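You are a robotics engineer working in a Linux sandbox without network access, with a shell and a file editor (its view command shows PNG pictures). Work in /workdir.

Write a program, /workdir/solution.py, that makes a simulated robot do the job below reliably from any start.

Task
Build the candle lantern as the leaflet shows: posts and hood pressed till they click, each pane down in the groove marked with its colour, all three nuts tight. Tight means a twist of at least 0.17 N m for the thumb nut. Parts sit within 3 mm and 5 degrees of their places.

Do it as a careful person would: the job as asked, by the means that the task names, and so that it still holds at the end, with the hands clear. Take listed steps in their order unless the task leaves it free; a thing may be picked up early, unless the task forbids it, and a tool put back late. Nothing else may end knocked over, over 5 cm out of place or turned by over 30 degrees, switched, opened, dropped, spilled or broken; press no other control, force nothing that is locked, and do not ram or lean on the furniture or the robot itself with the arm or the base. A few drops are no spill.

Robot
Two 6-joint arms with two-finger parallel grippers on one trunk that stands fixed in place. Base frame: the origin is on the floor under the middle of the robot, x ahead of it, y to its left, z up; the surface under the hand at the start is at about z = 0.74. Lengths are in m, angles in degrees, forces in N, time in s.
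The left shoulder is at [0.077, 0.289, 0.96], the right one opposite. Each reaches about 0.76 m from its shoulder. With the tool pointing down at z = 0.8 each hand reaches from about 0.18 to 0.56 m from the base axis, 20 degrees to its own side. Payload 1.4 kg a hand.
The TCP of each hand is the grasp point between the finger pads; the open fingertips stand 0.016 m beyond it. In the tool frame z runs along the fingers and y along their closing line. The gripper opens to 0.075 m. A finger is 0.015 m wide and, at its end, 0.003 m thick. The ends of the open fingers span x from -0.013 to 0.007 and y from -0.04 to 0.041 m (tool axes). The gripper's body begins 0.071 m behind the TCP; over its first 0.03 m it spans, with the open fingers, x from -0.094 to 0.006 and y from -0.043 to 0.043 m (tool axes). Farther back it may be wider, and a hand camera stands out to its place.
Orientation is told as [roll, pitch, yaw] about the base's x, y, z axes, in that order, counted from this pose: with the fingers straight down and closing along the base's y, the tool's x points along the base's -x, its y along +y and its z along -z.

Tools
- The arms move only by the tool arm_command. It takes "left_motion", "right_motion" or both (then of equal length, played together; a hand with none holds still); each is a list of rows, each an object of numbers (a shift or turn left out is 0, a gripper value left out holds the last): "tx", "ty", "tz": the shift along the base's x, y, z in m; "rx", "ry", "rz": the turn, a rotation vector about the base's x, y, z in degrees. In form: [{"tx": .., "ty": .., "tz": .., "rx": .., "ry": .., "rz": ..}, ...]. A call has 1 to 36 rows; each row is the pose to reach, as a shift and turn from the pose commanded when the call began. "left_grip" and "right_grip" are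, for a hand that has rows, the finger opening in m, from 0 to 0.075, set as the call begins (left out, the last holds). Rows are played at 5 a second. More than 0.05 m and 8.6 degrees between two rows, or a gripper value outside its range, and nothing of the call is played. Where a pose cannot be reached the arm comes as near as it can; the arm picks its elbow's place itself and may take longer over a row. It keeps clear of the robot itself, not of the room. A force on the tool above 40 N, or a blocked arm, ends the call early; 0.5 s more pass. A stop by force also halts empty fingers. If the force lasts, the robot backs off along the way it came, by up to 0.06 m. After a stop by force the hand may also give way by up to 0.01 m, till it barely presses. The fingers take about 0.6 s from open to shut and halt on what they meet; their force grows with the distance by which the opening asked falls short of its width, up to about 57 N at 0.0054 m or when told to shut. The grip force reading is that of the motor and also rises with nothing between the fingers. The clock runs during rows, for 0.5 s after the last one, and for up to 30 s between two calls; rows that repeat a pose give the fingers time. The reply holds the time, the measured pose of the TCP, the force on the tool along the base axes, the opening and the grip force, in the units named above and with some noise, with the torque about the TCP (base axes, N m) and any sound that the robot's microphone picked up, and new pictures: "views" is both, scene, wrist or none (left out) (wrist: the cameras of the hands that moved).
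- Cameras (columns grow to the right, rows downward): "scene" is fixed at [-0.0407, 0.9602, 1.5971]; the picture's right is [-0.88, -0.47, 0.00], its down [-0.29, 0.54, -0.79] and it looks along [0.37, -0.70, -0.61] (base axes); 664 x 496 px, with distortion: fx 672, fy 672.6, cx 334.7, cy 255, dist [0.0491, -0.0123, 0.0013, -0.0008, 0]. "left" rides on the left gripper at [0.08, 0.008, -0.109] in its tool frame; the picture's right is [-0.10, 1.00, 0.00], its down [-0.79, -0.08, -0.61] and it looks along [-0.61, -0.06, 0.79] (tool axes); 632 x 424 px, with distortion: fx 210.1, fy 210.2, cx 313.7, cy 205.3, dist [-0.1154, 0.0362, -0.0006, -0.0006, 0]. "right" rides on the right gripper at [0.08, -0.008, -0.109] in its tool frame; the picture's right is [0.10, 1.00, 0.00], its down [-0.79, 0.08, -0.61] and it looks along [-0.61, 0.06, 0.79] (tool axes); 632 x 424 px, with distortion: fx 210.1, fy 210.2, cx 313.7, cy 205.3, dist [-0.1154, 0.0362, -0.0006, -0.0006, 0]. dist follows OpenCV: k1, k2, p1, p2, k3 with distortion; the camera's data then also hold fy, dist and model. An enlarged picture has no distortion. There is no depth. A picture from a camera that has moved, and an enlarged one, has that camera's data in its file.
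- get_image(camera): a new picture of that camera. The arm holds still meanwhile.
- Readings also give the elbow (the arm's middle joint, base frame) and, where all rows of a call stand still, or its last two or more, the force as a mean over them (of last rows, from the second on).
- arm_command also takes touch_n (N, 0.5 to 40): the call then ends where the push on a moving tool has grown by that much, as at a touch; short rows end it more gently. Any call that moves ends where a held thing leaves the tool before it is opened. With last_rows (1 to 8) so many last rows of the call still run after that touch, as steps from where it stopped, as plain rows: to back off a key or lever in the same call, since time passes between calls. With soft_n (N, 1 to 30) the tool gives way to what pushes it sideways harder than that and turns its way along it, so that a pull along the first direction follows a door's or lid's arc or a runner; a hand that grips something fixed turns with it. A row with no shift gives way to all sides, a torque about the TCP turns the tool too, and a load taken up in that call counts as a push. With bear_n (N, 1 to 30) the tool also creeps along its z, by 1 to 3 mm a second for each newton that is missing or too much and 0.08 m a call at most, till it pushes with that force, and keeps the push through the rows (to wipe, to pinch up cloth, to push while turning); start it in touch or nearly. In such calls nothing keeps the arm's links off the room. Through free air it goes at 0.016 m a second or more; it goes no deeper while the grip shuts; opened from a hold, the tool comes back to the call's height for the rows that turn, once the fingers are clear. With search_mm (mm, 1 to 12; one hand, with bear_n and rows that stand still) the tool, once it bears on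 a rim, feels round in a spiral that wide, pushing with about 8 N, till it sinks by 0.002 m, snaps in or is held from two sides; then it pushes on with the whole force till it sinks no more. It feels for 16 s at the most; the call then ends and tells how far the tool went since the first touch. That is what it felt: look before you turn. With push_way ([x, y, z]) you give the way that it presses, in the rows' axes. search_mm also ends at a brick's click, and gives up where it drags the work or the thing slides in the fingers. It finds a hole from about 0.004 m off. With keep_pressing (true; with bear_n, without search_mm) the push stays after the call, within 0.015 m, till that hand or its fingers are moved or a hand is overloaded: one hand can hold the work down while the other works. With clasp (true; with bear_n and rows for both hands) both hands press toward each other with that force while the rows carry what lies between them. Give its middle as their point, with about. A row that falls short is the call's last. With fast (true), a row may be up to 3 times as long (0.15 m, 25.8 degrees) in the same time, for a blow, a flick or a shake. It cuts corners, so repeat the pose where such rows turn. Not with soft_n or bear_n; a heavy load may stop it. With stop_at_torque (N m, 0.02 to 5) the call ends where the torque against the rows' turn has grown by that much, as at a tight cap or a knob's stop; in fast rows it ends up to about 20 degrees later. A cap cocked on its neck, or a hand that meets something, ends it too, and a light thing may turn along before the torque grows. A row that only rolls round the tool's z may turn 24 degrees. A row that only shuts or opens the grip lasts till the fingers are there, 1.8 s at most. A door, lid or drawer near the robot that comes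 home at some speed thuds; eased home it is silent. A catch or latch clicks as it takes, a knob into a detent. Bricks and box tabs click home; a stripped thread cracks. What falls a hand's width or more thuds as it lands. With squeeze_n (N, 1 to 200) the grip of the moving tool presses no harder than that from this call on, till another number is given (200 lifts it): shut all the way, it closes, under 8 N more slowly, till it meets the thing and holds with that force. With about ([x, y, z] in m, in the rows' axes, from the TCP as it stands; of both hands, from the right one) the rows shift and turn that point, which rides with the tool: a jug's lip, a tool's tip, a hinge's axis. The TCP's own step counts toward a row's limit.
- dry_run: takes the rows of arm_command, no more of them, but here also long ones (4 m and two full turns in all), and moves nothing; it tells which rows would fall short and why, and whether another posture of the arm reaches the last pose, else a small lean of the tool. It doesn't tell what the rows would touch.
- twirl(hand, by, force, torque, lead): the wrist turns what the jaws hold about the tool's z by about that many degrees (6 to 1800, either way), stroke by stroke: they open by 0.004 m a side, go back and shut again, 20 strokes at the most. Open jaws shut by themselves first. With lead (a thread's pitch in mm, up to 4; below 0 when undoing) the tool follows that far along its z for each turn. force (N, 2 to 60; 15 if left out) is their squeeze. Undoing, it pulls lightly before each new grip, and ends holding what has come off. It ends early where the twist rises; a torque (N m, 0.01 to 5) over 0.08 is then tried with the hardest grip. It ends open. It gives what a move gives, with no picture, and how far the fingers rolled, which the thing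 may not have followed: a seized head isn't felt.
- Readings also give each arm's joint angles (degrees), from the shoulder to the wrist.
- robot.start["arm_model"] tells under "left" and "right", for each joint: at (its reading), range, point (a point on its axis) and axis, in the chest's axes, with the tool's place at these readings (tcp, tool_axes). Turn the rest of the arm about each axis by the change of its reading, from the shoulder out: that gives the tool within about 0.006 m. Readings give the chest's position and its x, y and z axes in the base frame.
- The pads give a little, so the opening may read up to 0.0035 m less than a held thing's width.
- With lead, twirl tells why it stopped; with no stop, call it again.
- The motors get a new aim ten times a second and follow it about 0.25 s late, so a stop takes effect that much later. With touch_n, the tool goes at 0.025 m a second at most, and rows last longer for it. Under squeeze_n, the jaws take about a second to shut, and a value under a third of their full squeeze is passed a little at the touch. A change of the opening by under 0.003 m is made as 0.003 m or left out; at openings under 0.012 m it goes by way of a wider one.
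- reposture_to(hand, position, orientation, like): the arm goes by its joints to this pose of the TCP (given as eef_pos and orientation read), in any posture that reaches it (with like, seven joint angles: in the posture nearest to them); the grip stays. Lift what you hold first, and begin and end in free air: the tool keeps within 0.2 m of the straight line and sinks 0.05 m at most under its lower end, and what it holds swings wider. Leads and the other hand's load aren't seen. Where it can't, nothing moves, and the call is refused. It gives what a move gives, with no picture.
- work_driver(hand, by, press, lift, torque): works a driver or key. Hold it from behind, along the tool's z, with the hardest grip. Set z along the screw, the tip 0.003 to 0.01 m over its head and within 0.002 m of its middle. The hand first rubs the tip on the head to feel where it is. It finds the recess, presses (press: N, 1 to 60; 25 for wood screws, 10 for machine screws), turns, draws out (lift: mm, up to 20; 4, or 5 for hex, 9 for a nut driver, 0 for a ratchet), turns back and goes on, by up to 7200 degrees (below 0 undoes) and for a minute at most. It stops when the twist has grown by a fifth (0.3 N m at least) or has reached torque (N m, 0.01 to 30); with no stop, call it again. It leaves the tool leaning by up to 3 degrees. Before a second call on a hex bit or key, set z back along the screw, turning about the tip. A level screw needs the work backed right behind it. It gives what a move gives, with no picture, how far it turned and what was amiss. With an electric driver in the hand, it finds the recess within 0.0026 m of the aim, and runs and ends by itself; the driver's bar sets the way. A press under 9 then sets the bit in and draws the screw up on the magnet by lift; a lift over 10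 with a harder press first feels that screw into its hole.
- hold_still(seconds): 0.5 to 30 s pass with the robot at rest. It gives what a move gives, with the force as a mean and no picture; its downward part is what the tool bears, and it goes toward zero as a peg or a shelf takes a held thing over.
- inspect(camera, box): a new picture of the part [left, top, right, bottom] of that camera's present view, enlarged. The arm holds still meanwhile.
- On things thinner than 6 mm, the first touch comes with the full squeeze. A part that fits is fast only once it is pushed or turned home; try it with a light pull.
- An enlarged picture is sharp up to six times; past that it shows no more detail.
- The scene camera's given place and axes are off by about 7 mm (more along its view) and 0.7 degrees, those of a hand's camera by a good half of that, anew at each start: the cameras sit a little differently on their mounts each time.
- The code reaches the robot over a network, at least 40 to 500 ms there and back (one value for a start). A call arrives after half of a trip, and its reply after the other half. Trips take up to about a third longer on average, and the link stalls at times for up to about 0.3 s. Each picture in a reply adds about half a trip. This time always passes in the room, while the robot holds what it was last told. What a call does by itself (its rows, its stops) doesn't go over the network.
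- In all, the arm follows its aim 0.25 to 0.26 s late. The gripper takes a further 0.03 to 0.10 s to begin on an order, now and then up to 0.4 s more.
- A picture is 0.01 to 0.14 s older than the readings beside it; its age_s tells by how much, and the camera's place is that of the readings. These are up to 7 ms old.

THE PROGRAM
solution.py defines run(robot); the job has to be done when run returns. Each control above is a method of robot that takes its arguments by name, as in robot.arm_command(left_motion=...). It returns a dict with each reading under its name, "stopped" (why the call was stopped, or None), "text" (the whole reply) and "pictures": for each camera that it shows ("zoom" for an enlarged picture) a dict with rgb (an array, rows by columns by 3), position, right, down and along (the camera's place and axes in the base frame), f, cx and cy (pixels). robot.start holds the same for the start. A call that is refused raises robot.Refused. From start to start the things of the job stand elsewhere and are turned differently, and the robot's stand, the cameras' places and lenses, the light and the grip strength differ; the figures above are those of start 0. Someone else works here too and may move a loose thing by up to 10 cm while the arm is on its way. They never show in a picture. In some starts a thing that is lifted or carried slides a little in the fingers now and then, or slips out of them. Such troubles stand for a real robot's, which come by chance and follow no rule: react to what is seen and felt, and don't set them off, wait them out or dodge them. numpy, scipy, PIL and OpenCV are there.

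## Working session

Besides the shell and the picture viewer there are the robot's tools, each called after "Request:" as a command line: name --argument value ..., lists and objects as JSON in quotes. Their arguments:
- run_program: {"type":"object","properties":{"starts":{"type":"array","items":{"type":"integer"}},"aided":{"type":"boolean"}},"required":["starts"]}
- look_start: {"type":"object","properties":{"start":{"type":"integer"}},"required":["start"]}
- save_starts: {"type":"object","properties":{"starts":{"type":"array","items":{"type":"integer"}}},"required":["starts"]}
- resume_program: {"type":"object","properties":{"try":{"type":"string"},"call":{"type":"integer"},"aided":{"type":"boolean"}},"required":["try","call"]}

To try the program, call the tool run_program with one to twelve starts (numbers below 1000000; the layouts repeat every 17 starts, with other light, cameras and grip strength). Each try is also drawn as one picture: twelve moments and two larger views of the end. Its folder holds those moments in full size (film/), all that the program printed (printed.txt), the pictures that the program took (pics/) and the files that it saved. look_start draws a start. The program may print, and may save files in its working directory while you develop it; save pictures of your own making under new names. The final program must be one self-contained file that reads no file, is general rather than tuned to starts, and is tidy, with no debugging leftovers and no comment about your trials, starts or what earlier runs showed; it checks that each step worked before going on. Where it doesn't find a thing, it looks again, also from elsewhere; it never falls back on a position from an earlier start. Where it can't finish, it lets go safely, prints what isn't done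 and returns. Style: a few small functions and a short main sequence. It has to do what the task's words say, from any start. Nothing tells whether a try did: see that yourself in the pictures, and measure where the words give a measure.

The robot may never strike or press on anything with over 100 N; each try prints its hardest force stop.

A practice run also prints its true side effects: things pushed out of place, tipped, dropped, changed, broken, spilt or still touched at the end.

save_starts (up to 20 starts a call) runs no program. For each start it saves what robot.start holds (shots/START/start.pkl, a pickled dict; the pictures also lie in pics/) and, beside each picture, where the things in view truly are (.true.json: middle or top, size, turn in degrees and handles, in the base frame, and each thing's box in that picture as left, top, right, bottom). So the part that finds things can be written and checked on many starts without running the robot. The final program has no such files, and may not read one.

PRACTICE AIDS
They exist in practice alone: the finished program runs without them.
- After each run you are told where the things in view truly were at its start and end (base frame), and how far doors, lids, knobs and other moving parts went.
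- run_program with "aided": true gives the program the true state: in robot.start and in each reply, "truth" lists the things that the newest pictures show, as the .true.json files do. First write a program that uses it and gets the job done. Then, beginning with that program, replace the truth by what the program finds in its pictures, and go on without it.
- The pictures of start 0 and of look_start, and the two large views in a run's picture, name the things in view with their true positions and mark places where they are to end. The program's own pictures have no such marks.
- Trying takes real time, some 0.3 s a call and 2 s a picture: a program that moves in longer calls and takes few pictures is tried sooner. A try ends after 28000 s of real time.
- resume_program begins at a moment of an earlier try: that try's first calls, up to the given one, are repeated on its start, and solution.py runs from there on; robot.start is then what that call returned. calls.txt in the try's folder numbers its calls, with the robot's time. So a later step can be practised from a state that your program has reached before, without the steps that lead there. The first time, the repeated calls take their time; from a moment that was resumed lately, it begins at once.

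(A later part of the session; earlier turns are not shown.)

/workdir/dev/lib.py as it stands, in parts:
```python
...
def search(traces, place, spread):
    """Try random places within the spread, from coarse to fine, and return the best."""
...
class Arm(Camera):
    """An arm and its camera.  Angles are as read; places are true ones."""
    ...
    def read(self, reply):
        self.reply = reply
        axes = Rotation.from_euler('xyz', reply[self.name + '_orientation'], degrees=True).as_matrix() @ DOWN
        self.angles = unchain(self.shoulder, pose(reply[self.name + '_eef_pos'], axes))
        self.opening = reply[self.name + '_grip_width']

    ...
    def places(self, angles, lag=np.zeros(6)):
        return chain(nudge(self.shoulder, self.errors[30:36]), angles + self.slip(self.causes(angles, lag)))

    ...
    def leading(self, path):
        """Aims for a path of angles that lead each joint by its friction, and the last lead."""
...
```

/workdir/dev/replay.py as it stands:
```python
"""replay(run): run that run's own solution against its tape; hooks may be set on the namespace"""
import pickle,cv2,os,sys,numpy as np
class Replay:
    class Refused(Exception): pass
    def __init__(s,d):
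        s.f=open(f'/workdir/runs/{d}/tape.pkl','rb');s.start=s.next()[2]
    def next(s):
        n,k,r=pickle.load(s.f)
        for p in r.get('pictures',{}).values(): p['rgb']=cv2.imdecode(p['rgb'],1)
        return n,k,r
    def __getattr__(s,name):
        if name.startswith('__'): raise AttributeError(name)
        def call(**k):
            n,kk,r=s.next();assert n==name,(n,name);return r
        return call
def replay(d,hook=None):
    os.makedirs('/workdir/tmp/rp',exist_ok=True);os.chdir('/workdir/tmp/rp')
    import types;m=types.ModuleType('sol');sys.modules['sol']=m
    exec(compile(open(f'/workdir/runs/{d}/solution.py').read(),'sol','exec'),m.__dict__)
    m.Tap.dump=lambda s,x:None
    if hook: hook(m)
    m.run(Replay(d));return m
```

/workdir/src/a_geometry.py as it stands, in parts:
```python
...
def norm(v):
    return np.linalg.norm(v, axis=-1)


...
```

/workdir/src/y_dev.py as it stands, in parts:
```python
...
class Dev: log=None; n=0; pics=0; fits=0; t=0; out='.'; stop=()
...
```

```bash
cd /workdir; sort -k2 -n tmp/mem.txt | tail -2; for s in 0 1 2 4 6 7 8 9 10 11 12 13; do echo "== $s"; grep -h "MISHAP\|GAVE\|FINISHED\|FOUND\|RIM\|heard: [^s]" runs/019_start$s/log.txt | cut -c1-260; done
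```

```text
00:24:08 1914 2.58
00:23:48 2014 2.52
== 0
[c58 125s cpu25] MISHAP None Trouble('the arm falls short') ['persist', 'survey', 'calibrate_arm', 'travel'] [('left', 0.0749), ('right', 0.0749)]
[c903 1707s cpu183] MISHAP ('nut', None, array([ 0.458, -0.241,  0.74 ])) Trouble('the nut is not where it was') ['persist', 'install', 'bring', 'insert', 'take', 'grasp'] [('left', 0.0374), ('right', 0.045)]
[c908 1718s cpu184] FOUND base 0.6083738425415215 None [-0.0002 -0.0032 -0.0001]
[c911 1728s cpu184] FOUND nut 0.6122517294195412 None [-0.0042 -0.0905 -0.0009]
[c937 1764s cpu190] RIM nut 0.0055
[c949 1775s cpu192] RIM nut 0.0055
[c961 1786s cpu194] RIM nut 0.0055
[c976 1799s cpu198] RIM nut 0.0055
[c976 1799s cpu198] MISHAP ('nut', 'right', array([0.458, 0.089, 0.888])) Trouble('the nut does not go in') ['persist', 'install', 'bring', 'insert', 'enter'] [('left', 0.0749), ('right', 0.0237)]
[c983 1814s cpu199] FOUND base 0.6163316506743766 None [-0.0002 -0.0022  0.0009]
[c983 1814s cpu201] MISHAP ('nut', 'right', array([ 0.237, -0.47 ,  0.982])) Trouble('no free way') ['persist', 'install', 'bring', 'insert', 'travel'] [('left', 0.0749), ('right', 0.0237)]
[c988 1821s cpu203] FOUND base 0.6205286274562244 None [-0.0002  0.0001  0.    ]
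[c988 1821s cpu204] MISHAP ('nut', 'right', array([ 0.236, -0.47 ,  0.982])) Trouble('no free way') ['persist', 'install', 'bring', 'insert', 'travel'] [('left', 0.0749), ('right', 0.0237)]
[c993 1829s cpu206] FOUND base 0.6216453121572321 None [ 0.0006  0.0008 -0.0001]
[c993 1829s cpu207] MISHAP ('nut', 'right', array([ 0.236, -0.47 ,  0.981])) Trouble('no free way') ['persist', 'install', 'bring', 'insert', 'travel'] [('left', 0.0749), ('right', 0.0237)]
[c994 1829s cpu207] GAVE UP nut
[c1152 2202s cpu222] FINISHED 1
== 1
[c329 693s cpu85] RIM post 0.009
[c414 849s cpu96] MISHAP ('frame', 'left', array([0.601, 0.276, 0.854])) Trouble('stopped in row 5 (left hand): the held thing left the tool; the commanded pose is now the measured one') ['persist', 'install', 'bring', 'insert', 'travel', 'glide', 'play', 'com
[c419 857s cpu97] FOUND base 0.605398733576422 None [-0.0013  0.001   0.0006]
[c421 862s cpu98] FOUND frame 0.6786219266253803 None [-0.015  -0.0155 -0.1147]
[c544 1072s cpu120] MISHAP ('pane', 'left', array([0.402, 0.208, 0.778])) Trouble('out of reach') ['persist', 'install', 'bring', 'insert', 'way'] [('left', 0.0019), ('right', 0.0147)]
[c550 1087s cpu123] FOUND base 0.6623561951350644 None [-0.0015  0.0009  0.0001]
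[c811 1564s cpu176] RIM nut 0.0055
[c906 1826s cpu183] MISHAP ('nut', None, array([ 0.459, -0.18 ,  0.74 ])) Trouble('the nut is not where it was') ['persist', 'install', 'bring', 'insert', 'take', 'grasp'] [('left', 0.075), ('right', 0.0454)]
[c911 1839s cpu185] FOUND base 0.5689271523735177 None [-0.0019  0.0009  0.0007]
[c914 1851s cpu186] FOUND nut 0.5803699507658221 None [ 0.0082 -0.0808  0.0005]
[c936 1888s cpu190] RIM nut 0.0055
[c945 1898s cpu191] RIM nut 0.0055
[c954 1908s cpu193] RIM nut 0.0055
[c963 1918s cpu195] RIM nut 0.0055
[c963 1918s cpu195] MISHAP ('nut', 'right', array([0.455, 0.083, 0.888])) Trouble('the nut does not go in') ['persist', 'install', 'bring', 'insert', 'enter'] [('left', 0.075), ('right', 0.0235)]
[c970 1934s cpu197] FOUND base 0.5628768788172807 None [-0.0019  0.0008  0.001 ]
[c970 1934s cpu199] MISHAP ('nut', 'right', array([ 0.253, -0.474,  0.984])) Trouble('no free way') ['persist', 'install', 'bring', 'insert', 'travel'] [('left', 0.075), ('right', 0.0235)]
[c975 1943s cpu201] FOUND base 0.566523718045206 None [-0.0001  0.      0.0009]
[c975 1943s cpu202] MISHAP ('nut', 'right', array([ 0.254, -0.474,  0.982])) Trouble('no free way') ['persist', 'install', 'bring', 'insert', 'travel'] [('left', 0.075), ('right', 0.0235)]
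[c980 1953s cpu205] FOUND base 0.569032209155592 None [ 0.0001 -0.      0.0007]
[c980 1953s cpu206] MISHAP ('nut', 'right', array([ 0.253, -0.473,  0.983])) Trouble('no free way') ['persist', 'install', 'bring', 'insert', 'travel'] [('left', 0.075), ('right', 0.0235)]
[c981 1953s cpu206] GAVE UP nut
[c1026 2034s cpu213] MISHAP ('nut', None, array([0.33 , 0.073, 0.887])) Trouble('the nut is not where it should be') ['persist', 'install', 'bring', 'insert', 'measure'] [('left', 0.075), ('right', 0.0374)]
[c1032 2049s cpu215] FOUND base 0.5695953602325362 None [-0.0018  0.001   0.0007]
[c1046 2076s cpu219] FOUND nut 0.6735753908801903 None [ 0.0644 -0.5112 -0.1465]
[c1079 2134s cpu225] RIM nut 0.0055
[c1094 2150s cpu228] RIM nut 0.0055
[c1103 2160s cpu230] RIM nut 0.0055
[c1121 2180s cpu234] RIM nut 0.0055
[c1121 2180s cpu234] MISHAP ('nut', 'right', array([0.328, 0.077, 0.901])) Trouble('the nut does not go in') ['persist', 'install', 'bring', 'insert', 'enter'] [('left', 0.075), ('right', 0.0235)]
[c1128 2197s cpu236] FOUND base 0.5614611846897277 None [-0.0003  0.0009  0.0012]
[c1128 2197s cpu237] MISHAP ('nut', 'right', array([ 0.258, -0.478,  0.981])) Trouble('no free way') ['persist', 'install', 'bring', 'insert', 'travel'] [('left', 0.075), ('right', 0.0235)]
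[c1133 2206s cpu240] FOUND base 0.5605826865735917 None [0.0007 0.0015 0.0006]
[c1133 2206s cpu241] MISHAP ('nut', 'right', array([ 0.257, -0.478,  0.981])) Trouble('no free way') ['persist', 'install', 'bring', 'insert', 'travel'] [('left', 0.075), ('right', 0.0235)]
[c1138 2215s cpu243] FOUND base 0.5674788874402392 None [-0.0003 -0.0006  0.0007]
[c1138 2215s cpu244] MISHAP ('nut', 'right', array([ 0.257, -0.478,  0.981])) Trouble('no free way') ['persist', 'install', 'bring', 'insert', 'travel'] [('left', 0.075), ('right', 0.0235)]
[c1139 2215s cpu244] GAVE UP nut
[c1183 2314s cpu249] FINISHED 2
== 2
[c295 549s cpu70] RIM sleeve 0.133
[c445 787s cpu92]    TEXT ['heard: thud, thud, thud, thud']
[c448 792s cpu93] MISHAP ('frame', 'left', array([0.438, 0.053, 0.891])) Trouble('the lantern is not where it was') ['persist', 'install', 'bring', 'insert', 'measure'] [('left', 0.0246), ('right', 0.0749)]
[c479 868s cpu116] MISHAP ('frame', 'left', array([0.23 , 0.546, 0.989])) Trouble('the base is lost') ['persist', 'recover', 'find_again'] [('left', 0.0246), ('right', 0.0749)]
[c508 948s cpu138] MISHAP ('frame', 'left', array([0.229, 0.545, 0.99 ])) Trouble('the base is lost') ['persist', 'recover', 'find_again'] [('left', 0.0246), ('right', 0.0749)]
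[c537 1028s cpu160] MISHAP ('frame', 'left', array([0.231, 0.543, 0.987])) Trouble('the base is lost') ['persist', 'recover', 'find_again'] [('left', 0.0246), ('right', 0.0749)]
[c566 1108s cpu183] MISHAP ('frame', 'left', array([0.229, 0.544, 0.988])) Trouble('the base is lost') ['persist', 'recover', 'find_again'] [('left', 0.0246), ('right', 0.0749)]
[c567 1108s cpu183] GAVE UP frame
== 4
[c171 364s cpu49] RIM cup 0.005
[c189 381s cpu53] RIM cup 0.005
[c316 593s cpu76] RIM sleeve 0.133
[c334 609s cpu80] RIM sleeve 0.133
[c405 724s cpu92] RIM post 0.009
[c414 732s cpu94] RIM post 0.009
[c943 1722s cpu182]    TEXT ['heard: pop']
[c952 1741s cpu184] MISHAP ('nut', None, array([0.708, 0.012, 0.739])) Trouble('out of reach') ['persist', 'install', 'bring', 'move_aside', 'take', 'grasp', 'way'] [('left', 0.045), ('right', 0.0374)]
[c956 1749s cpu186] FOUND base 0.6170099496104273 None [-0.0008  0.0005 -0.0001]
[c958 1755s cpu187] FOUND nut 0.6851398786350655 None [-0.0019  0.0007  0.001 ]
[c960 1760s cpu188] MISHAP ('nut', None, array([0.708, 0.012, 0.739])) Trouble('out of reach') ['persist', 'install', 'bring', 'move_aside', 'take', 'grasp', 'way'] [('left', 0.045), ('right', 0.0374)]
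[c964 1768s cpu190] FOUND base 0.5437798686254331 None [0.0009 0.0012 0.0002]
[c968 1778s cpu191] FOUND nut 0.7003554137112229 None [-0.0009  0.0012  0.0006]
[c970 1784s cpu192] MISHAP ('nut', None, array([0.708, 0.013, 0.739])) Trouble('out of reach') ['persist', 'install', 'bring', 'move_aside', 'take', 'grasp', 'way'] [('left', 0.045), ('right', 0.0374)]
[c974 1792s cpu195] FOUND base 0.5906309509688881 None [-0.0002  0.0007  0.0004]
[c976 1797s cpu195] FOUND nut 0.7035649340861088 None [-0.0018  0.001   0.0006]
[c978 1803s cpu196] MISHAP ('nut', None, array([0.709, 0.012, 0.739])) Trouble('out of reach') ['persist', 'install', 'bring', 'move_aside', 'take', 'grasp', 'way'] [('left', 0.045), ('right', 0.0374)]
[c982 1811s cpu199] FOUND base 0.5944918412713435 None [-0.0002 -0.0002  0.0004]
[c984 1817s cpu199] FOUND nut 0.7127664569089931 None [-0.003   0.0011  0.0011]
[c986 1822s cpu200] MISHAP ('nut', None, array([0.708, 0.013, 0.739])) Trouble('out of reach') ['persist', 'install', 'bring', 'move_aside', 'take', 'grasp', 'way'] [('left', 0.045), ('right', 0.0374)]
[c987 1822s cpu200] GAVE UP nut
[c1014 1874s cpu205] MISHAP ('nut', None, array([0.365, 0.073, 0.886])) Trouble('the nut is not where it should be') ['persist', 'install', 'bring', 'insert', 'measure'] [('left', 0.075), ('right', 0.0367)]
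[c1020 1889s cpu208] FOUND base 0.6325060967301323 None [ 0.      0.0016 -0.    ]
[c1026 1899s cpu209] FOUND nut 0.5420319946540308 base [-0.0047 -0.0055 -0.0093]
[c1028 1906s cpu210] MISHAP ('nut', None, array([0.36 , 0.068, 0.877])) Trouble('the nut is not where it was') ['persist', 'install', 'bring', 'insert', 'take', 'grasp'] [('left', 0.045), ('right', 0.0367)]
[c1032 1912s cpu212] FOUND base 0.5812047156544807 None [-0.0005 -0.0007  0.0001]
[c1038 1922s cpu213] FOUND nut 0.5287552590228798 base [ 0.0005  0.0006 -0.0001]
[c1040 1929s cpu213] MISHAP ('nut', None, array([0.36 , 0.068, 0.877])) Trouble('the nut is not where it was') ['persist', 'install', 'bring', 'insert', 'take', 'grasp'] [('left', 0.045), ('right', 0.0367)]
[c1044 1935s cpu215] FOUND base 0.6110254885406117 None [0.0007 0.0006 0.0002]
[c1050 1945s cpu217] FOUND nut 0.5441610518142025 base [-0.0005  0.0008 -0.002 ]
[c1052 1952s cpu217] MISHAP ('nut', None, array([0.36 , 0.069, 0.875])) Trouble('the nut is not where it was') ['persist', 'install', 'bring', 'insert', 'take', 'grasp'] [('left', 0.045), ('right', 0.0367)]
[c1056 1958s cpu219] FOUND base 0.5848028007006629 None [-0.0004 -0.0002  0.0002]
[c1062 1968s cpu221] FOUND nut 0.5493256000654012 base [ 0.0001 -0.0012  0.0021]
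[c1064 1975s cpu221] MISHAP ('nut', None, array([0.36 , 0.068, 0.877])) Trouble('the nut is not where it was') ['persist', 'install', 'bring', 'insert', 'take', 'grasp'] [('left', 0.045), ('right', 0.0367)]
[c1065 1975s cpu221] GAVE UP nut
[c1121 2080s cpu228] FINISHED 2
== 6
[c675 1141s cpu144] MISHAP ('nut', None, array([ 0.4 , -0.16,  0.74])) Trouble('the nut is not where it was') ['persist', 'install', 'bring', 'insert', 'take', 'grasp'] [('left', 0.075), ('right', 0.0439)]
[c680 1153s cpu147] FOUND base 0.5515450023575561 None [-0.0023  0.0007 -0.0001]
[c697 1184s cpu151] FOUND nut 0.5206701845863736 None [ 0.0012  0.0022 -0.0004]
[c1103 2111s cpu184] FINISHED 0
== 7
[c107 241s cpu52] MISHAP None Trouble('not found: candle') ['persist', 'survey', 'find_loose'] [('left', 0.0751), ('right', 0.0751)]
[c212 481s cpu99] MISHAP None Trouble('not found: candle') ['persist', 'survey', 'find_loose'] [('left', 0.0751), ('right', 0.0751)]
[c317 719s cpu144] MISHAP None Trouble('not found: candle') ['persist', 'survey', 'find_loose'] [('left', 0.0751), ('right', 0.0751)]
[c422 956s cpu187] MISHAP None Trouble('not found: candle') ['persist', 'survey', 'find_loose'] [('left', 0.0751), ('right', 0.0751)]
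[c527 1192s cpu229] MISHAP None Trouble('not found: candle') ['persist', 'survey', 'find_loose'] [('left', 0.0751), ('right', 0.0751)]
== 8
[c136 283s cpu48] MISHAP ('base', 'right', array([0.615, 0.037, 0.741])) Trouble('stopped in row 9 (right hand): the arm was blocked; the commanded pose is now the measured one') ['persist', 'carry_base', 'take', 'move', 'glide', 'play', 'command'] [('left', 0
[c142 290s cpu49] MISHAP ('base', 'right', array([0.388, 0.041, 0.741])) Trouble('stopped in row 13 (right hand): the arm was blocked; the commanded pose is now the measured one') ['persist', 'carry_base', 'set_down', 'travel', 'glide', 'play', 'command'] [('l
[c150 298s cpu50] MISHAP ('base', 'right', array([0.399, 0.053, 0.738])) Trouble('stopped in row 5 (right hand): the arm was blocked; the commanded pose is now the measured one') ['persist', 'carry_base', 'set_down', 'move', 'glide', 'play', 'command'] [('left
[c158 306s cpu51] MISHAP ('base', 'right', array([0.401, 0.051, 0.739])) Trouble('stopped in row 5 (right hand): the arm was blocked; the commanded pose is now the measured one') ['persist', 'carry_base', 'set_down', 'move', 'glide', 'play', 'command'] [('left
[c185 351s cpu55] MISHAP ('cup', 'right', array([ 0.39 , -0.398,  0.771])) Trouble('stopped in row 6 (right hand): the held thing left the tool; the commanded pose is now the measured one') ['persist', 'install', 'bring', 'insert', 'take', 'move', 'glide', 'pl
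[c191 362s cpu56] FOUND base 0.6825791963474586 None [0.0006 0.0009 0.0002]
[c193 365s cpu56] FOUND cup 0.625906797532336 None [-0.0033  0.0028 -0.0314]
[c231 432s cpu63] MISHAP ('candle', None, array([0.672, 0.536, 0.74 ])) Trouble('the fingers missed the candle') ['persist', 'install', 'bring', 'move_aside', 'take', 'grasp'] [('left', 0.0), ('right', 0.0621)]
[c236 441s cpu65] FOUND base 0.6817475709007326 None [-0.0022  0.0006  0.0005]
[c238 447s cpu65] FOUND candle 0.6938333932732581 None [-0.0087 -0.0148  0.0009]
[c239 451s cpu66] MISHAP ('candle', None, array([0.663, 0.521, 0.74 ])) Trouble('the arm falls short') ['persist', 'install', 'bring', 'move_aside', 'take', 'grasp', 'go_alone', 'travel'] [('left', 0.0597), ('right', 0.0621)]
[c243 455s cpu66] MISHAP ('candle', None, array([0.663, 0.521, 0.74 ])) Trouble('the arm falls short') ['persist', 'recover', 'find_again', 'searching_views', 'view_from_above', 'go_alone', 'travel'] [('left', 0.0597), ('right', 0.0621)]
[c247 462s cpu67] FOUND base 0.6632610893334113 None [-0.0001 -0.0005  0.0006]
[c249 467s cpu67] FOUND candle 0.6920958828851597 None [-0.0004  0.0026  0.0008]
[c560 959s cpu119] RIM pane 0.0075
[c599 1012s cpu126] RIM pane 0.1155
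[c709 1170s cpu145] MISHAP ('pane', 'left', array([0.485, 0.415, 0.778])) Trouble('out of reach') ['persist', 'install', 'bring', 'insert', 'way'] [('left', 0.002), ('right', 0.0748)]
[c715 1182s cpu147] FOUND base 0.5633667057296639 None [-0.0013 -0.0013 -0.0015]
[c717 1186s cpu148] MISHAP ('pane', 'left', array([0.269, 0.488, 0.862])) Trouble('no hand can bring the pane there') ['persist', 'install', 'bring', 'pass_over', 'insert', 'take'] [('left', 0.002), ('right', 0.0748)]
[c722 1191s cpu151] FOUND base 0.5694976195421358 None [-0.0001 -0.0012 -0.002 ]
[c724 1196s cpu152] MISHAP ('pane', 'left', array([0.283, 0.492, 0.864])) Trouble('no free way') ['persist', 'install', 'bring', 'pass_over', 'insert', 'travel'] [('left', 0.002), ('right', 0.0748)]
[c727 1200s cpu153] MISHAP ('pane', 'left', array([0.283, 0.492, 0.864])) Trouble('the pane has slipped') ['persist', 'recover', 'see_held'] [('left', 0.002), ('right', 0.0748)]
[c730 1202s cpu153] MISHAP ('pane', 'left', array([0.283, 0.492, 0.863])) Trouble('the pane has slipped') ['persist', 'recover', 'see_held'] [('left', 0.002), ('right', 0.0748)]
[c731 1202s cpu153] GAVE UP pane
[c740 1215s cpu153]    TEXT ['heard: crash', 'stops so far: 4']
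[c907 1565s cpu174]    TEXT ['heard: pop', 'stops so far: 4']
[c947 1617s cpu180] RIM nut 0.0055
[c1028 1840s cpu185] MISHAP ('nut', None, array([0.465, 0.097, 0.878])) Trouble('stopped in row 20 (left hand): the held thing left the tool; the commanded pose is now the measured one') ['persist', 'install', 'screw_down', 'turn', 'play', 'command'] [('left',
[c1033 1846s cpu186] FOUND base 0.5355677223741631 None [0.0002 0.0015 0.0002]
[c1037 1852s cpu187] FOUND nut 0.8130851275855869 base [-0.0001 -0.0014  0.0002]
[c1054 1905s cpu189] MISHAP ('nut', None, array([0.465, 0.098, 0.879])) Trouble('stopped in row 19 (left hand): the held thing left the tool; the commanded pose is now the measured one') ['persist', 'install', 'screw_down', 'turn', 'play', 'command'] [('left',
[c1059 1910s cpu190] FOUND base 0.528911888086777 None [-0.0003  0.0003  0.0003]
[c1063 1916s cpu191] FOUND nut 0.7974607066410447 base [ 0.0005 -0.0014 -0.0001]
[c1070 1934s cpu193] MISHAP ('nut', None, array([0.466, 0.099, 0.879])) Trouble('stopped in row 22 (left hand): the held thing left the tool; the commanded pose is now the measured one') ['persist', 'install', 'screw_down', 'turn', 'play', 'command'] [('left',
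[c1075 1940s cpu194] FOUND base 0.5390381486350359 None [-0.0006  0.0005 -0.0002]
[c1079 1946s cpu195] FOUND nut 0.8074674888324045 base [ 0.0009 -0.0005 -0.    ]
[c1086 1964s cpu197] MISHAP ('nut', None, array([0.466, 0.098, 0.879])) Trouble('stopped in row 17 (left hand): the held thing left the tool; the commanded pose is now the measured one') ['persist', 'install', 'screw_down', 'turn', 'play', 'command'] [('left',
[c1091 1969s cpu198] FOUND base 0.5448806193254344 None [-0.0003  0.0006  0.0003]
[c1095 1975s cpu199] FOUND nut 0.8112327474616772 base [ 0.0007 -0.0011 -0.0002]
[c1102 1993s cpu201] MISHAP ('nut', None, array([0.466, 0.099, 0.879])) Trouble('stopped in row 21 (left hand): the held thing left the tool; the commanded pose is now the measured one') ['persist', 'install', 'screw_down', 'turn', 'play', 'command'] [('left',
[c1103 1993s cpu201] GAVE UP nut
[c1113 2011s cpu201] MISHAP ('nut', None, array([0.378, 0.458, 0.738])) Trouble('the fingers missed the nut') ['persist', 'install', 'bring', 'insert', 'take', 'grasp'] [('left', 0.0), ('right', 0.0745)]
[c1118 2020s cpu203] FOUND base 0.548478833250339 None [-0.0006 -0.      0.0001]
[c1122 2028s cpu204] FOUND nut 0.6085534250727903 None [0.0516 0.0195 0.0026]
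[c1277 2373s cpu218] FINISHED 2
== 9
[c208 412s cpu60] MISHAP ('candle', 'left', array([0.631, 0.443, 0.741])) Trouble('out of reach') ['persist', 'install', 'bring', 'insert', 'take', 'move', 'way'] [('left', 0.0386), ('right', 0.0631)]
[c214 424s cpu61] FOUND base 0.6566083938027201 None [-0.0004  0.001  -0.0005]
[c214 424s cpu62] MISHAP ('candle', 'left', array([0.237, 0.47 , 0.952])) Trouble('no free way') ['persist', 'install', 'bring', 'insert', 'travel'] [('left', 0.0386), ('right', 0.0631)]
[c219 430s cpu63] FOUND base 0.6623935453619314 None [-0.0015  0.0011 -0.0006]
[c219 430s cpu65] MISHAP ('candle', 'left', array([0.237, 0.469, 0.952])) Trouble('no free way') ['persist', 'install', 'bring', 'insert', 'travel'] [('left', 0.0386), ('right', 0.0631)]
[c224 437s cpu66] FOUND base 0.651821068728316 None [-0.0007  0.0004 -0.0005]
[c224 437s cpu67] MISHAP ('candle', 'left', array([0.236, 0.469, 0.952])) Trouble('no free way') ['persist', 'install', 'bring', 'insert', 'travel'] [('left', 0.0386), ('right', 0.0631)]
[c229 443s cpu68] FOUND base 0.6610360284352338 None [ 0.0015 -0.0011 -0.0005]
[c229 443s cpu69] MISHAP ('candle', 'left', array([0.236, 0.469, 0.952])) Trouble('no free way') ['persist', 'install', 'bring', 'insert', 'travel'] [('left', 0.0386), ('right', 0.0631)]
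[c230 443s cpu69] GAVE UP candle
== 10
== 11
[c338 649s cpu86] RIM post 0.009
[c356 664s cpu90] RIM post 0.009
[c545 959s cpu123] RIM pane 0.0075
[c812 1370s cpu175] RIM nut 0.0055
[c894 1595s cpu181]    TEXT ['heard: pop']
[c933 1653s cpu188] RIM nut 0.0055
[c1006 1860s cpu193]    TEXT ['heard: pop']
[c1183 2249s cpu210] RIM hood 0.0103
[c1209 2288s cpu214] FINISHED 0
== 12
[c140 286s cpu51] MISHAP ('base', 'left', array([0.434, 0.022, 0.796])) Trouble('stopped in row 8 (left hand): the held thing left the tool; the commanded pose is now the measured one') ['persist', 'carry_base', 'set_down', 'travel', 'glide', 'play', 'command'
[c145 292s cpu51] FOUND base 0.6762964219567714 None [ 0.0342  0.0257 -0.056 ]
[c200 370s cpu61] RIM cup 0.005
[c218 383s cpu65] RIM cup 0.005
[c236 396s cpu70] RIM cup 0.005
[c245 403s cpu71] RIM cup 0.005
[c245 403s cpu71] MISHAP ('cup', 'right', array([0.396, 0.043, 0.755])) Trouble('the cup does not go in') ['persist', 'install', 'bring', 'insert', 'enter'] [('left', 0.0751), ('right', 0.0492)]
[c252 418s cpu73] FOUND base 0.4729531856262062 None [-0.0044  0.0004 -0.0023]
[c254 422s cpu75] MISHAP ('cup', 'right', array([ 0.251, -0.482,  0.979])) Trouble('no free way') ['persist', 'install', 'bring', 'insert', 'travel'] [('left', 0.0751), ('right', 0.0492)]
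[c259 429s cpu76] FOUND base 0.6568470124581294 None [-0.0014  0.0015 -0.0017]
[c259 429s cpu77] MISHAP ('cup', 'right', array([ 0.251, -0.482,  0.979])) Trouble('no free way') ['persist', 'install', 'bring', 'insert', 'travel'] [('left', 0.0751), ('right', 0.0492)]
[c264 435s cpu78] FOUND base 0.4765558683352097 None [ 0.0001 -0.0008 -0.0017]
[c266 438s cpu80] MISHAP ('cup', 'right', array([ 0.25 , -0.482,  0.979])) Trouble('no free way') ['persist', 'install', 'bring', 'insert', 'travel'] [('left', 0.0751), ('right', 0.0492)]
[c271 445s cpu81] FOUND base 0.6562507532114054 None [-0.0026  0.0007 -0.0018]
[c271 445s cpu82] MISHAP ('cup', 'right', array([ 0.25 , -0.482,  0.979])) Trouble('no free way') ['persist', 'install', 'bring', 'insert', 'travel'] [('left', 0.0751), ('right', 0.0492)]
[c272 445s cpu82] GAVE UP cup
[c523 800s cpu122] RIM post 0.009
[c1001 1592s cpu202] MISHAP ('nut', None, array([0.584, 0.213, 0.74 ])) Trouble('the nut is not where it was') ['persist', 'install', 'bring', 'insert', 'take', 'grasp'] [('left', 0.0448), ('right', 0.0747)]
[c1005 1598s cpu203] FOUND base 0.5616777983657837 None [-0.0014  0.0029 -0.0003]
[c1009 1607s cpu204] FOUND nut 0.49999852949062346 None [ 0.0162 -0.0052  0.0002]
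[c1148 1906s cpu216] RIM nut 0.0055
[c1166 1919s cpu220] RIM nut 0.0055
[c1311 2249s cpu232] FINISHED 1
== 13
[c193 433s cpu56] MISHAP ('candle', None, array([0.635, 0.511, 0.74 ])) Trouble('the candle is not where it was') ['persist', 'install', 'bring', 'insert', 'take', 'grasp'] [('left', 0.0595), ('right', 0.0621)]
[c197 442s cpu57] FOUND base 0.6560394616924032 None [-0.0004  0.001  -0.0001]
[c199 447s cpu57] FOUND candle 0.7196707896732306 None [0.0719 0.0492 0.0006]
[c419 850s cpu91] RIM post 0.009
[c434 872s cpu93] MISHAP ('post', 'right', array([0.416, 0.147, 0.748])) Trouble('stopped in row 7 (right hand): the arm was blocked; the commanded pose is now the measured one') ['persist', 'install', 'bring', 'insert', 'push_home', 'press', 'play', 'command'
[c455 930s cpu107]    TEXT ['heard: pop', 'stops so far: 1']
[c465 959s cpu120] MISHAP ('post', 'right', array([ 0.545, -0.114,  0.896])) Trouble('the base is lost') ['persist', 'recover', 'find_again'] [('left', 0.0749), ('right', 0.0115)]
[c495 1054s cpu144] MISHAP ('post', 'right', array([ 0.578, -0.1  ,  0.936])) Trouble('the base is lost') ['persist', 'recover', 'find_again'] [('left', 0.0749), ('right', 0.0115)]
[c498 1069s cpu144] MISHAP ('post', 'right', array([ 0.579, -0.1  ,  1.   ])) Trouble('the post has slipped') ['persist', 'recover', 'see_held'] [('left', 0.0749), ('right', 0.0115)]
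[c501 1073s cpu144] MISHAP ('post', 'right', array([ 0.555, -0.11 ,  1.051])) Trouble('the post has slipped') ['persist', 'recover', 'see_held'] [('left', 0.0749), ('right', 0.0115)]
[c502 1073s cpu144] GAVE UP post
[c525 1124s cpu147] MISHAP ('frame', 'left', array([0.428, 0.075, 0.898])) Trouble('the lantern is not where it was') ['persist', 'install', 'bring', 'insert', 'measure'] [('left', 0.0246), ('right', 0.0746)]
[c556 1211s cpu175] MISHAP ('frame', 'left', array([0.275, 0.415, 0.981])) Trouble('the base is lost') ['persist', 'recover', 'find_again'] [('left', 0.0246), ('right', 0.0746)]
[c585 1304s cpu202] MISHAP ('frame', 'left', array([0.271, 0.417, 0.981])) Trouble('the base is lost') ['persist', 'recover', 'find_again'] [('left', 0.0246), ('right', 0.0746)]
[c614 1395s cpu228] MISHAP ('frame', 'left', array([0.273, 0.416, 0.981])) Trouble('the base is lost') ['persist', 'recover', 'find_again'] [('left', 0.0246), ('right', 0.0746)]
[c643 1485s cpu253] MISHAP ('frame', 'left', array([0.273, 0.416, 0.981])) Trouble('the base is lost') ['persist', 'recover', 'find_again'] [('left', 0.0246), ('right', 0.0746)]
[c644 1485s cpu253] GAVE UP frame
[c666 1551s cpu256] MISHAP ('pane', 'left', array([0.388, 0.124, 0.874])) Trouble('the lantern is not where it was') ['persist', 'install', 'bring', 'pass_over', 'insert', 'measure'] [('left', 0.0019), ('right', 0.0746)]
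[c697 1647s cpu281] MISHAP ('pane', 'left', array([0.233, 0.477, 0.873])) Trouble('the base is lost') ['persist', 'recover', 'find_again'] [('left', 0.0019), ('right', 0.0746)]
[c726 1742s cpu305] MISHAP ('pane', 'left', array([0.252, 0.484, 0.873])) Trouble('the base is lost') ['persist', 'recover', 'find_again'] [('left', 0.0019), ('right', 0.0746)]
[c755 1843s cpu329] MISHAP ('pane', 'left', array([0.253, 0.485, 0.868])) Trouble('the base is lost') ['persist', 'recover', 'find_again'] [('left', 0.0019), ('right', 0.0746)]
[c784 1941s cpu354] MISHAP ('pane', 'left', array([0.255, 0.485, 0.865])) Trouble('the base is lost') ['persist', 'recover', 'find_again'] [('left', 0.0019), ('right', 0.0746)]
[c785 1941s cpu354] GAVE UP pane
```

View /workdir/runs/019_start11/film.png

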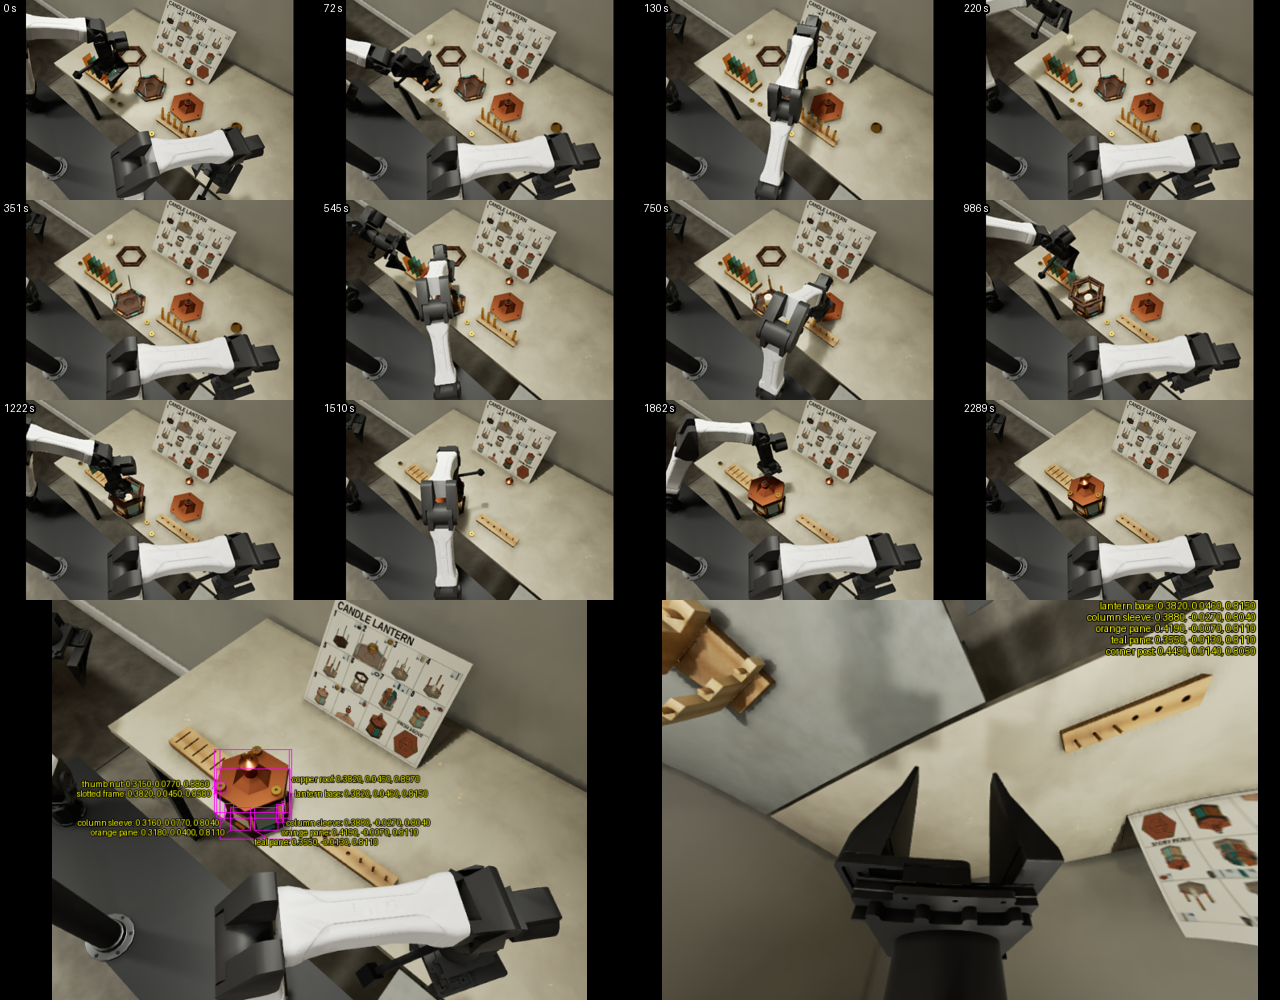

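```bash
cd /workdir; grep -n "WAY\|ASIDE" runs/019_start2/log.txt | cut -c1-150; awk '/WAY frame/{f=1} f' runs/019_start2/log.txt | head -32 | cut -c1-230; cat dev/fv.py
```

```text
166:[c92 194s cpu37] ASIDE nut [np.float64(0.75), np.float64(0.07), np.float64(0.09)] 10 [ 0.42 -0.38]
185:[c110 236s cpu39] ASIDE nut [np.float64(0.75), np.float64(0.27), np.float64(0.06)] 10 [0.42 0.46]
202:[c126 269s cpu42] ASIDE nut [np.float64(0.09), np.float64(0.75), np.float64(0.73)] 10 [ 0.42 -0.12]
219:[c142 297s cpu44] BASE WAY 0.586858285701824 26 left [0.448 0.04 ]
249:[c164 339s cpu47] ASIDE cup [np.float64(1.55), np.float64(1.55), np.float64(1.58)] 49 [ 0.42 -0.46]
268:[c182 372s cpu49] WAY cup 4.900328844228906 right 26
314:[c210 413s cpu54] WAY candle 0.2536294058671817 left 18
373:[c243 463s cpu61] WAY sleeve 0.4698650434117496 right 18
421:[c271 510s cpu65] WAY sleeve 1.3131179673979532 right 42
505:[c315 569s cpu73] WAY sleeve 0.42436274385633793 right 26
553:[c343 618s cpu78] WAY post 0.44231590129351966 right 26
616:[c380 669s cpu83] WAY post 0.06281160209081396 right 10
659:[c406 712s cpu86] WAY post 0.4856352698852051 right 26
704:[c434 758s cpu90] WAY frame 2.9637438494361623 left 42
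909:[c568 1122s cpu183] ASIDE frame [inf] 90 None
[c434 758s cpu90] WAY frame 2.9637438494361623 left 42
[c434 758s cpu91] travel right cost 0.06 rows 27 of 6
[c435 766s cpu91]     glide right miss [-0.41  0.64 -0.93  0.46  0.26  0.15] lead [-1. -1.  1.  1. -1.  1.] mm [-0.1  2.8 -1.2] w 0.00
[c435 766s cpu91] travel left cost 0.75 rows 19 of 6
[c436 771s cpu91]     glide left miss [ 0.09  0.04 -0.8   0.59  0.19 -0.12] lead [ 0.   1.   1.  -1.  -0.5  1. ] mm [-1.2 -1.9 -2.9] w 0.00
[c437 771s cpu92]   fit#252 grasp frame left q=0.66 at [0.7157 0.2699 0.7378] d [ 2.2  2.1 -2.2] [-0.1  0.2 -0. ]
[c438 773s cpu92]     glide left miss [ 0.05 -0.09 -0.03 -0.21 -0.07  0.23] lead [ 0.8  1.   1.  -1.   0.5 -0.8] mm [-1.3 -1.  -1.2] w 0.00
[c439 774s cpu92]     glide left miss [ 0.07  0.32 -0.68  0.26 -0.15 -0.12] lead [ 1.   1.   1.  -1.  -0.3  1. ] mm [-1.5 -1.2 -0.2] w 0.00
[c440 776s cpu92]     glide left miss [ 0.04  0.21 -0.53  0.27  0.1  -0.03] lead [ 1.   1.  -1.   1.  -1.  -0.3] mm [-0.8 -1.6  0. ] w 0.00
[c441 777s cpu92]     glide left miss [ 0.   -0.16  0.17 -0.19  0.1  -0.03] lead [ 1.   1.  -1.   1.   0.2 -0.6] mm [-0.3 -1.  -0.4] w 0.00
[c442 778s cpu92] grasped frame 0.0246
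[c444 781s cpu92]     glide left miss [0.01 0.13 0.2  0.53 0.01 0.08] lead [ 0.4 -1.  -1.   1.   0.2  0.5] mm [ 3.1 -0.7  3.1] w 0.47
[c444 781s cpu92] travel left cost 0.61 rows 25 of 7
[c445 787s cpu92]    TEXT ['heard: thud, thud, thud, thud']
[c445 787s cpu92]     glide left miss [ 0.06  0.11 -2.56  0.01 -0.43 -0.32] lead [-1.  1.  1. -1.  1.  1.] mm [ -8.8   9.6 -14.6] w 0.55
[c445 787s cpu93] travel right cost 0.00 rows 19 of 1
[c446 792s cpu93]     glide right miss [ 0.04 -0.07 -0.36  0.39  0.24  0.33] lead [ 1. -1.  1. -1.  1.  1.] mm [ 0.3 -1.2 -2.5] w 0.00
[c448 792s cpu93]   fit#253 register base left q=0.03 at [0.4436 0.0441 0.7401] d [-0.  -2.1  0.1] [-0.1 -0.   0.8]
[c448 792s cpu93]   fit#254 register base right q=0.04 at [0.4377 0.047  0.7392] d [-5.9  0.8 -0.8] [-0.  -0.1 -3. ]
[c448 792s cpu93] MISHAP ('frame', 'left', array([0.438, 0.053, 0.891])) Trouble('the lantern is not where it was') ['persist', 'install', 'bring', 'insert', 'measure'] [('left', 0.0246), ('right', 0.0749)]
[c450 796s cpu93]     glide left miss [ 0.17  0.18 -0.56  0.44  0.05 -0.04] lead [ 0.1 -1.  -1.   1.  -1.  -0.6] mm [-1.8 -1.6 -1.6] w 0.58
[c451 797s cpu93]     glide right miss [ 0.01 -0.01 -0.57  0.63 -0.23 -0.28] lead [ 0.5  0.8 -1.   1.   1.   1. ] mm [ 0.4  0.4 -2. ] w 0.00
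[c452 797s cpu93]   fit#255 see_held frame left q=0.63 at [0.4398 0.0514 0.968 ] d [ 2.  -0.4 -1.2] [0.1 0.3 0. ]
[c452 797s cpu94] travel left cost 0.00 rows 21 of 1
[c453 803s cpu94]     glide left miss [-0.   -0.21  0.04 -0.58 -0.06 -0.03] lead [ 1. -1.  1.  1. -1. -1.] mm [-1.6 -1.6 -1. ] w 0.60
[c453 803s cpu94] travel right cost 0.00 rows 10 of 1
[c454 806s cpu94]     glide right miss [-0.01  0.4  -0.85  0.69 -0.13 -0.2 ] lead [ 1.  1. -1.  1. -1. -1.] mm [ 0.2 -0.  -0.4] w 0.00
[c455 806s cpu94]   fit#256 candidates base right q=0.07 at [0.5328 0.183  0.7413] d [ 4.8 15.   1.3] [-0.   0.2 11.5]
[c455 806s cpu94] travel right cost 0.00 rows 20 of 1
[c456 812s cpu94]     glide right miss [-0.44  0.07 -0.15  0.02  0.    0.28] lead [-1. -1.  1.  1.  1.  1.] mm [ 1.6  2.5 -0.5] w 0.00
[c459 812s cpu95]   fit#257 candidates base right+scene+scene+scene q=0.11 at [0.5382 0.2605 0.7399] d [-13.8  -3.5  -0.1] [ -0.1  -0.4 -21.9]
[c459 812s cpu95]   fit#258 candidates base right+scene+scene+scene q=0.08 at [0.4427 0.2932 0.7402] d [-5.3 -2.8  0.2] [-0.   0.3  2.1]
import sys,cv2,vis
# fv.py rundir cols scale n1 n2 ...
d,cols,scale=sys.argv[1],int(sys.argv[2]),float(sys.argv[3]);ns=[n for a in sys.argv[4:] for n in (range(int(a.split('-')[0]),int(a.split('-')[-1])+1))]
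vis.sheet([cv2.imread(f'/workdir/runs/{d}/fits/{n:03d}.jpg')[...,::-1] for n in ns],'a.png',cols,scale,ns)
```

View /workdir/runs/019_start2/film.png

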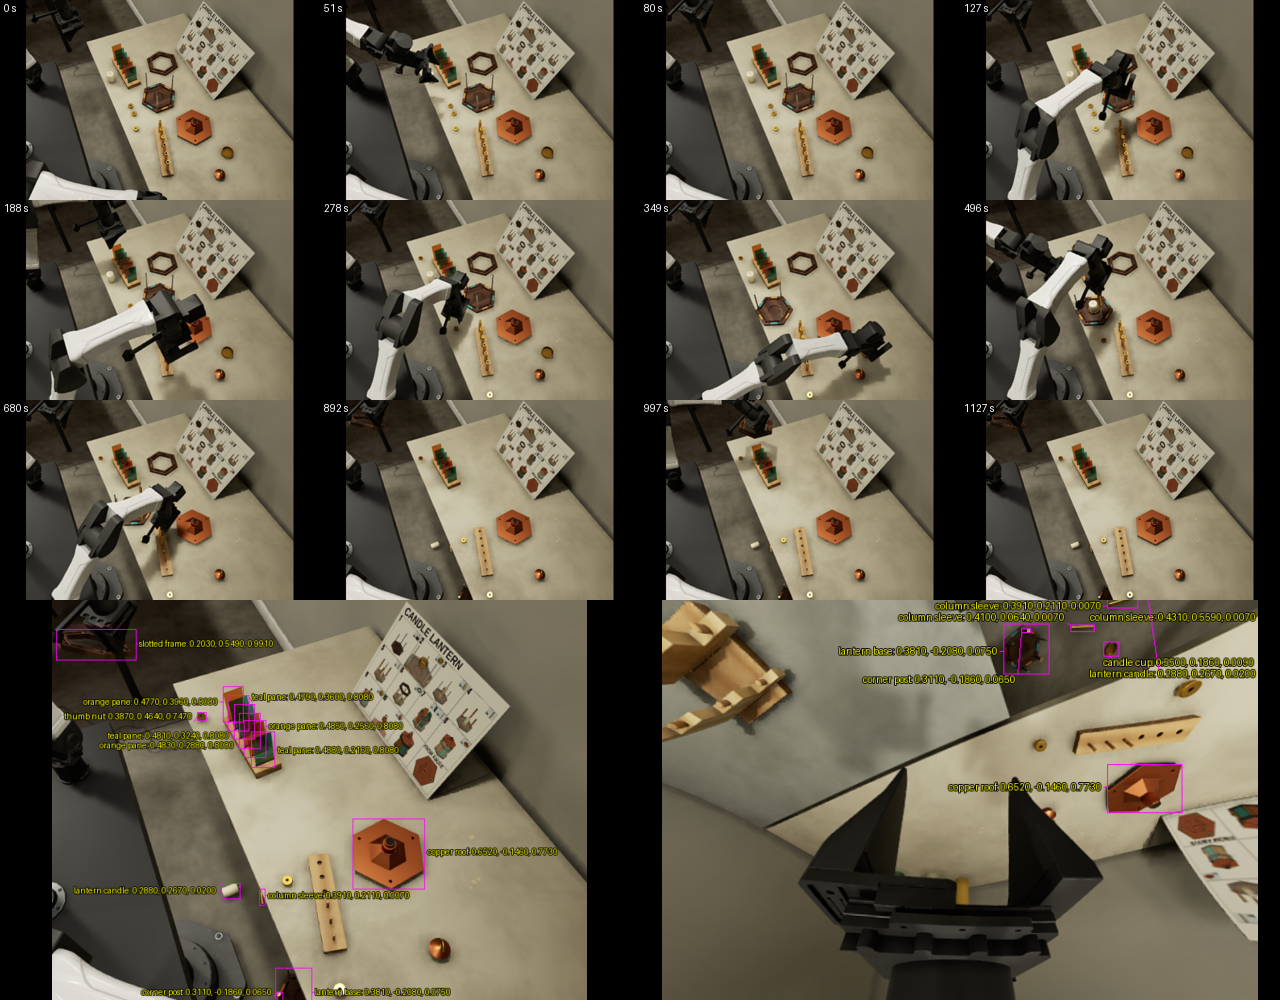

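```bash
cd /workdir/dev; cat > t1.py <<'EOF'
import replay,numpy as np
class Stop(BaseException): pass
def hook(m):
    g=m.Arm.glide
    def glide(arm,path,opening=None,free=True):
        if m.Dev.n in(443,444):
            aims,lead=arm.leading(path)
            print('lags',arm.lags[:24].reshape(4,6).round(4),arm.lags[-1])
            for a,b in zip(path,aims):
                T=arm.places(a)[-1];f=T@arm.children[0].local
                print(T[:3,3].round(3),f[:3,3].round(3),(f[:3,2]).round(2),(a/m.DEGREE).round(0),((b-a)/m.DEGREE).round(1))
        g(arm,path,opening,free)
        if m.Dev.n==445: print(arm.reply['text']);raise Stop
    m.Arm.glide=glide
try: replay.replay('019_start2',hook)
except Stop: pass
EOF
python3 t1.py 2>&1 | tail -60
```

```text
[ WARN:0@82.959] global loadsave.cpp:1063 imwrite_ Unsupported depth image for selected encoder is fallbacked to CV_8U.
Mishap: the arm falls short
line 1982, in call
  File "/workdir/dev/replay.py", line 14, in call
    n,kk,r=s.next();assert n==name,(n,name);return r
                           ^^^^^^^
AssertionError: ('inspect', 'arm_command')
```

```bash
cd /workdir; python3 - <<'EOF'
import re,glob,numpy as np
for d in sorted(glob.glob('runs/019*')):
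    L=open(d+'/log.txt').read().split('\n');out=[]
    for i,l in enumerate(L):
        m=re.search(r'glide (\w+) miss \[(.*?)\] lead \[(.*?)\] mm \[(.*?)\] w (\S+)',l)
        if m and any('travel' in x for x in L[i-2:i]):
            out.append([*map(float,m[4].split()),float(m[5]),int(re.search(r'c(\d+)',l)[1])])
    o=np.array(out);e=np.linalg.norm(o[:,:3],axis=1)
    print(d,len(o),'free: med %.1f p95 %.1f'%(np.median(e[o[:,3]==0]),np.percentile(e[o[:,3]==0],95)),'held',np.percentile(e[o[:,3]>0],[50,90]).round(1) if (o[:,3]>0).any() else '', 'worst',[(int(r[4]),r[:3].tolist(),float(r[3])) for r in o[np.argsort(-e)[:3]]])
EOF
```

```text
runs/019_start0 189 free: med 1.9 p95 3.8 held [1.6 2.9] worst [(58, [-0.7, 7.5, 7.8], 0.0), (124, [0.4, -1.5, -8.0], 0.0), (101, [5.1, 1.8, 2.7], 0.0)]
runs/019_start1 189 free: med 2.1 p95 4.2 held [1.8 2.9] worst [(28, [-2.7, -1.8, -7.4], 0.0), (1142, [-3.4, 1.2, -5.3], -0.42), (77, [2.6, 5.2, 2.0], 0.0)]
runs/019_start10 17 free: med 2.2 p95 4.1 held  worst [(41, [1.8, 2.9, 3.1], 0.0), (15, [2.8, 2.7, 0.7], 0.0), (22, [1.7, 2.1, 0.4], 0.0)]
runs/019_start11 148 free: med 1.7 p95 3.3 held [1.7 2.7] worst [(913, [0.8, -2.6, 5.5], 0.0), (144, [-1.5, 3.1, -3.7], 7.19), (85, [1.0, -3.8, 0.9], 0.0)]
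runs/019_start12 168 free: med 2.9 p95 6.6 held [2.9 5.1] worst [(1000, [-0.4, 0.5, -9.3], 0.0), (1019, [3.3, -5.0, 5.9], 0.33), (36, [0.3, 6.3, -5.0], 0.0)]
runs/019_start13 247 free: med 2.0 p95 3.6 held [2.  3.8] worst [(452, [-18.4, 2.8, -40.7], 0.6), (448, [4.2, 3.3, -27.4], 0.58), (439, [6.9, -2.3, -15.7], 0.58)]
runs/019_start2 152 free: med 2.1 p95 4.4 held [2.3 3.2] worst [(445, [-8.8, 9.6, -14.6], 0.55), (15, [-8.4, 0.9, -16.3], 0.0), (12, [-1.7, -6.0, 8.1], 0.0)]
runs/019_start4 172 free: med 2.1 p95 3.5 held [2.4 3.5] worst [(983, [2.1, -3.5, 7.5], 0.0), (957, [-3.6, -0.5, -3.4], 0.0), (468, [-2.3, 1.0, -3.8], 0.74)]
runs/019_start6 156 free: med 1.5 p95 2.9 held [1.6 2.6] worst [(12, [3.0, -2.0, 2.2], 0.0), (802, [-0.6, -4.0, 0.3], 0.0), (350, [-0.7, 1.1, 3.8], 0.53)]
runs/019_start7 250 free: med 1.6 p95 2.8 held  worst [(121, [-0.3, -3.2, -11.1], 0.0), (42, [-1.4, 3.7, -3.6], 0.0), (226, [1.2, -1.3, 3.6], 0.0)]
runs/019_start8 190 free: med 2.2 p95 5.4 held [2.  5.2] worst [(147, [2.7, 5.2, 9.2], 7.62), (377, [0.2, -1.4, -8.4], 0.0), (241, [7.4, 0.4, -2.7], 0.0)]
runs/019_start9 73 free: med 2.6 p95 5.4 held [2.1 3.8] worst [(49, [-3.4, -4.4, -3.6], 0.0), (41, [4.7, 1.6, 4.0], 0.0), (134, [-0.3, -4.2, 4.0], 0.0)]
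```

```bash
cd /workdir; diff <(cut -d']' -f2- runs/019_start2/log.txt) <(cut -d']' -f2- tmp/rp/log.txt) | head -12 | cut -c1-220; env | grep -i "thread\|OMP"; cat runs/019_start2/calls.txt | sed -n 440,448p | cut -c1-200
```

```text
77c77
<    fit#39 calibrate_arm base right q=0.71 at [0.5892 0.0645 0.743 ] d [0.5 1.3 3. ] [ 0.2 -0.2  0.5]
---
>    fit#39 calibrate_arm base right q=0.70 at [0.5892 0.0644 0.7429] d [0.5 1.3 2.9] [ 0.2 -0.2  0.5]
80c80
<    fit#40 calibrate_arm post rack right q=0.73 at [ 0.4767 -0.2021  0.7395] d [-3.5 -1.2 -0.5] [-0.3  0.6  0.2]
---
>    fit#40 calibrate_arm post rack right q=0.73 at [ 0.4767 -0.2021  0.7396] d [-3.5 -1.2 -0.4] [-0.3  0.5  0.2]
86c86
<    fit#42 calibrate_arm post rack right q=0.69 at [ 0.4806 -0.2036  0.7406] d [ 1.6 -2.5  0.6] [-0.   0.1 -0. ]
---
>    fit#42 calibrate_arm post rack right q=0.69 at [ 0.4806 -0.2036  0.7406] d [ 1.6 -2.5  0.6] [-0.1  0.1 -0. ]
440 775.5 s arm_command
441 776.7 s arm_command
442 777.7 s arm_command
443 778.5 s arm_command
444 780.7 s arm_command
445 787.4 s arm_command
446 792.5 s arm_command
447 792.6 s inspect
448 792.8 s inspect
```

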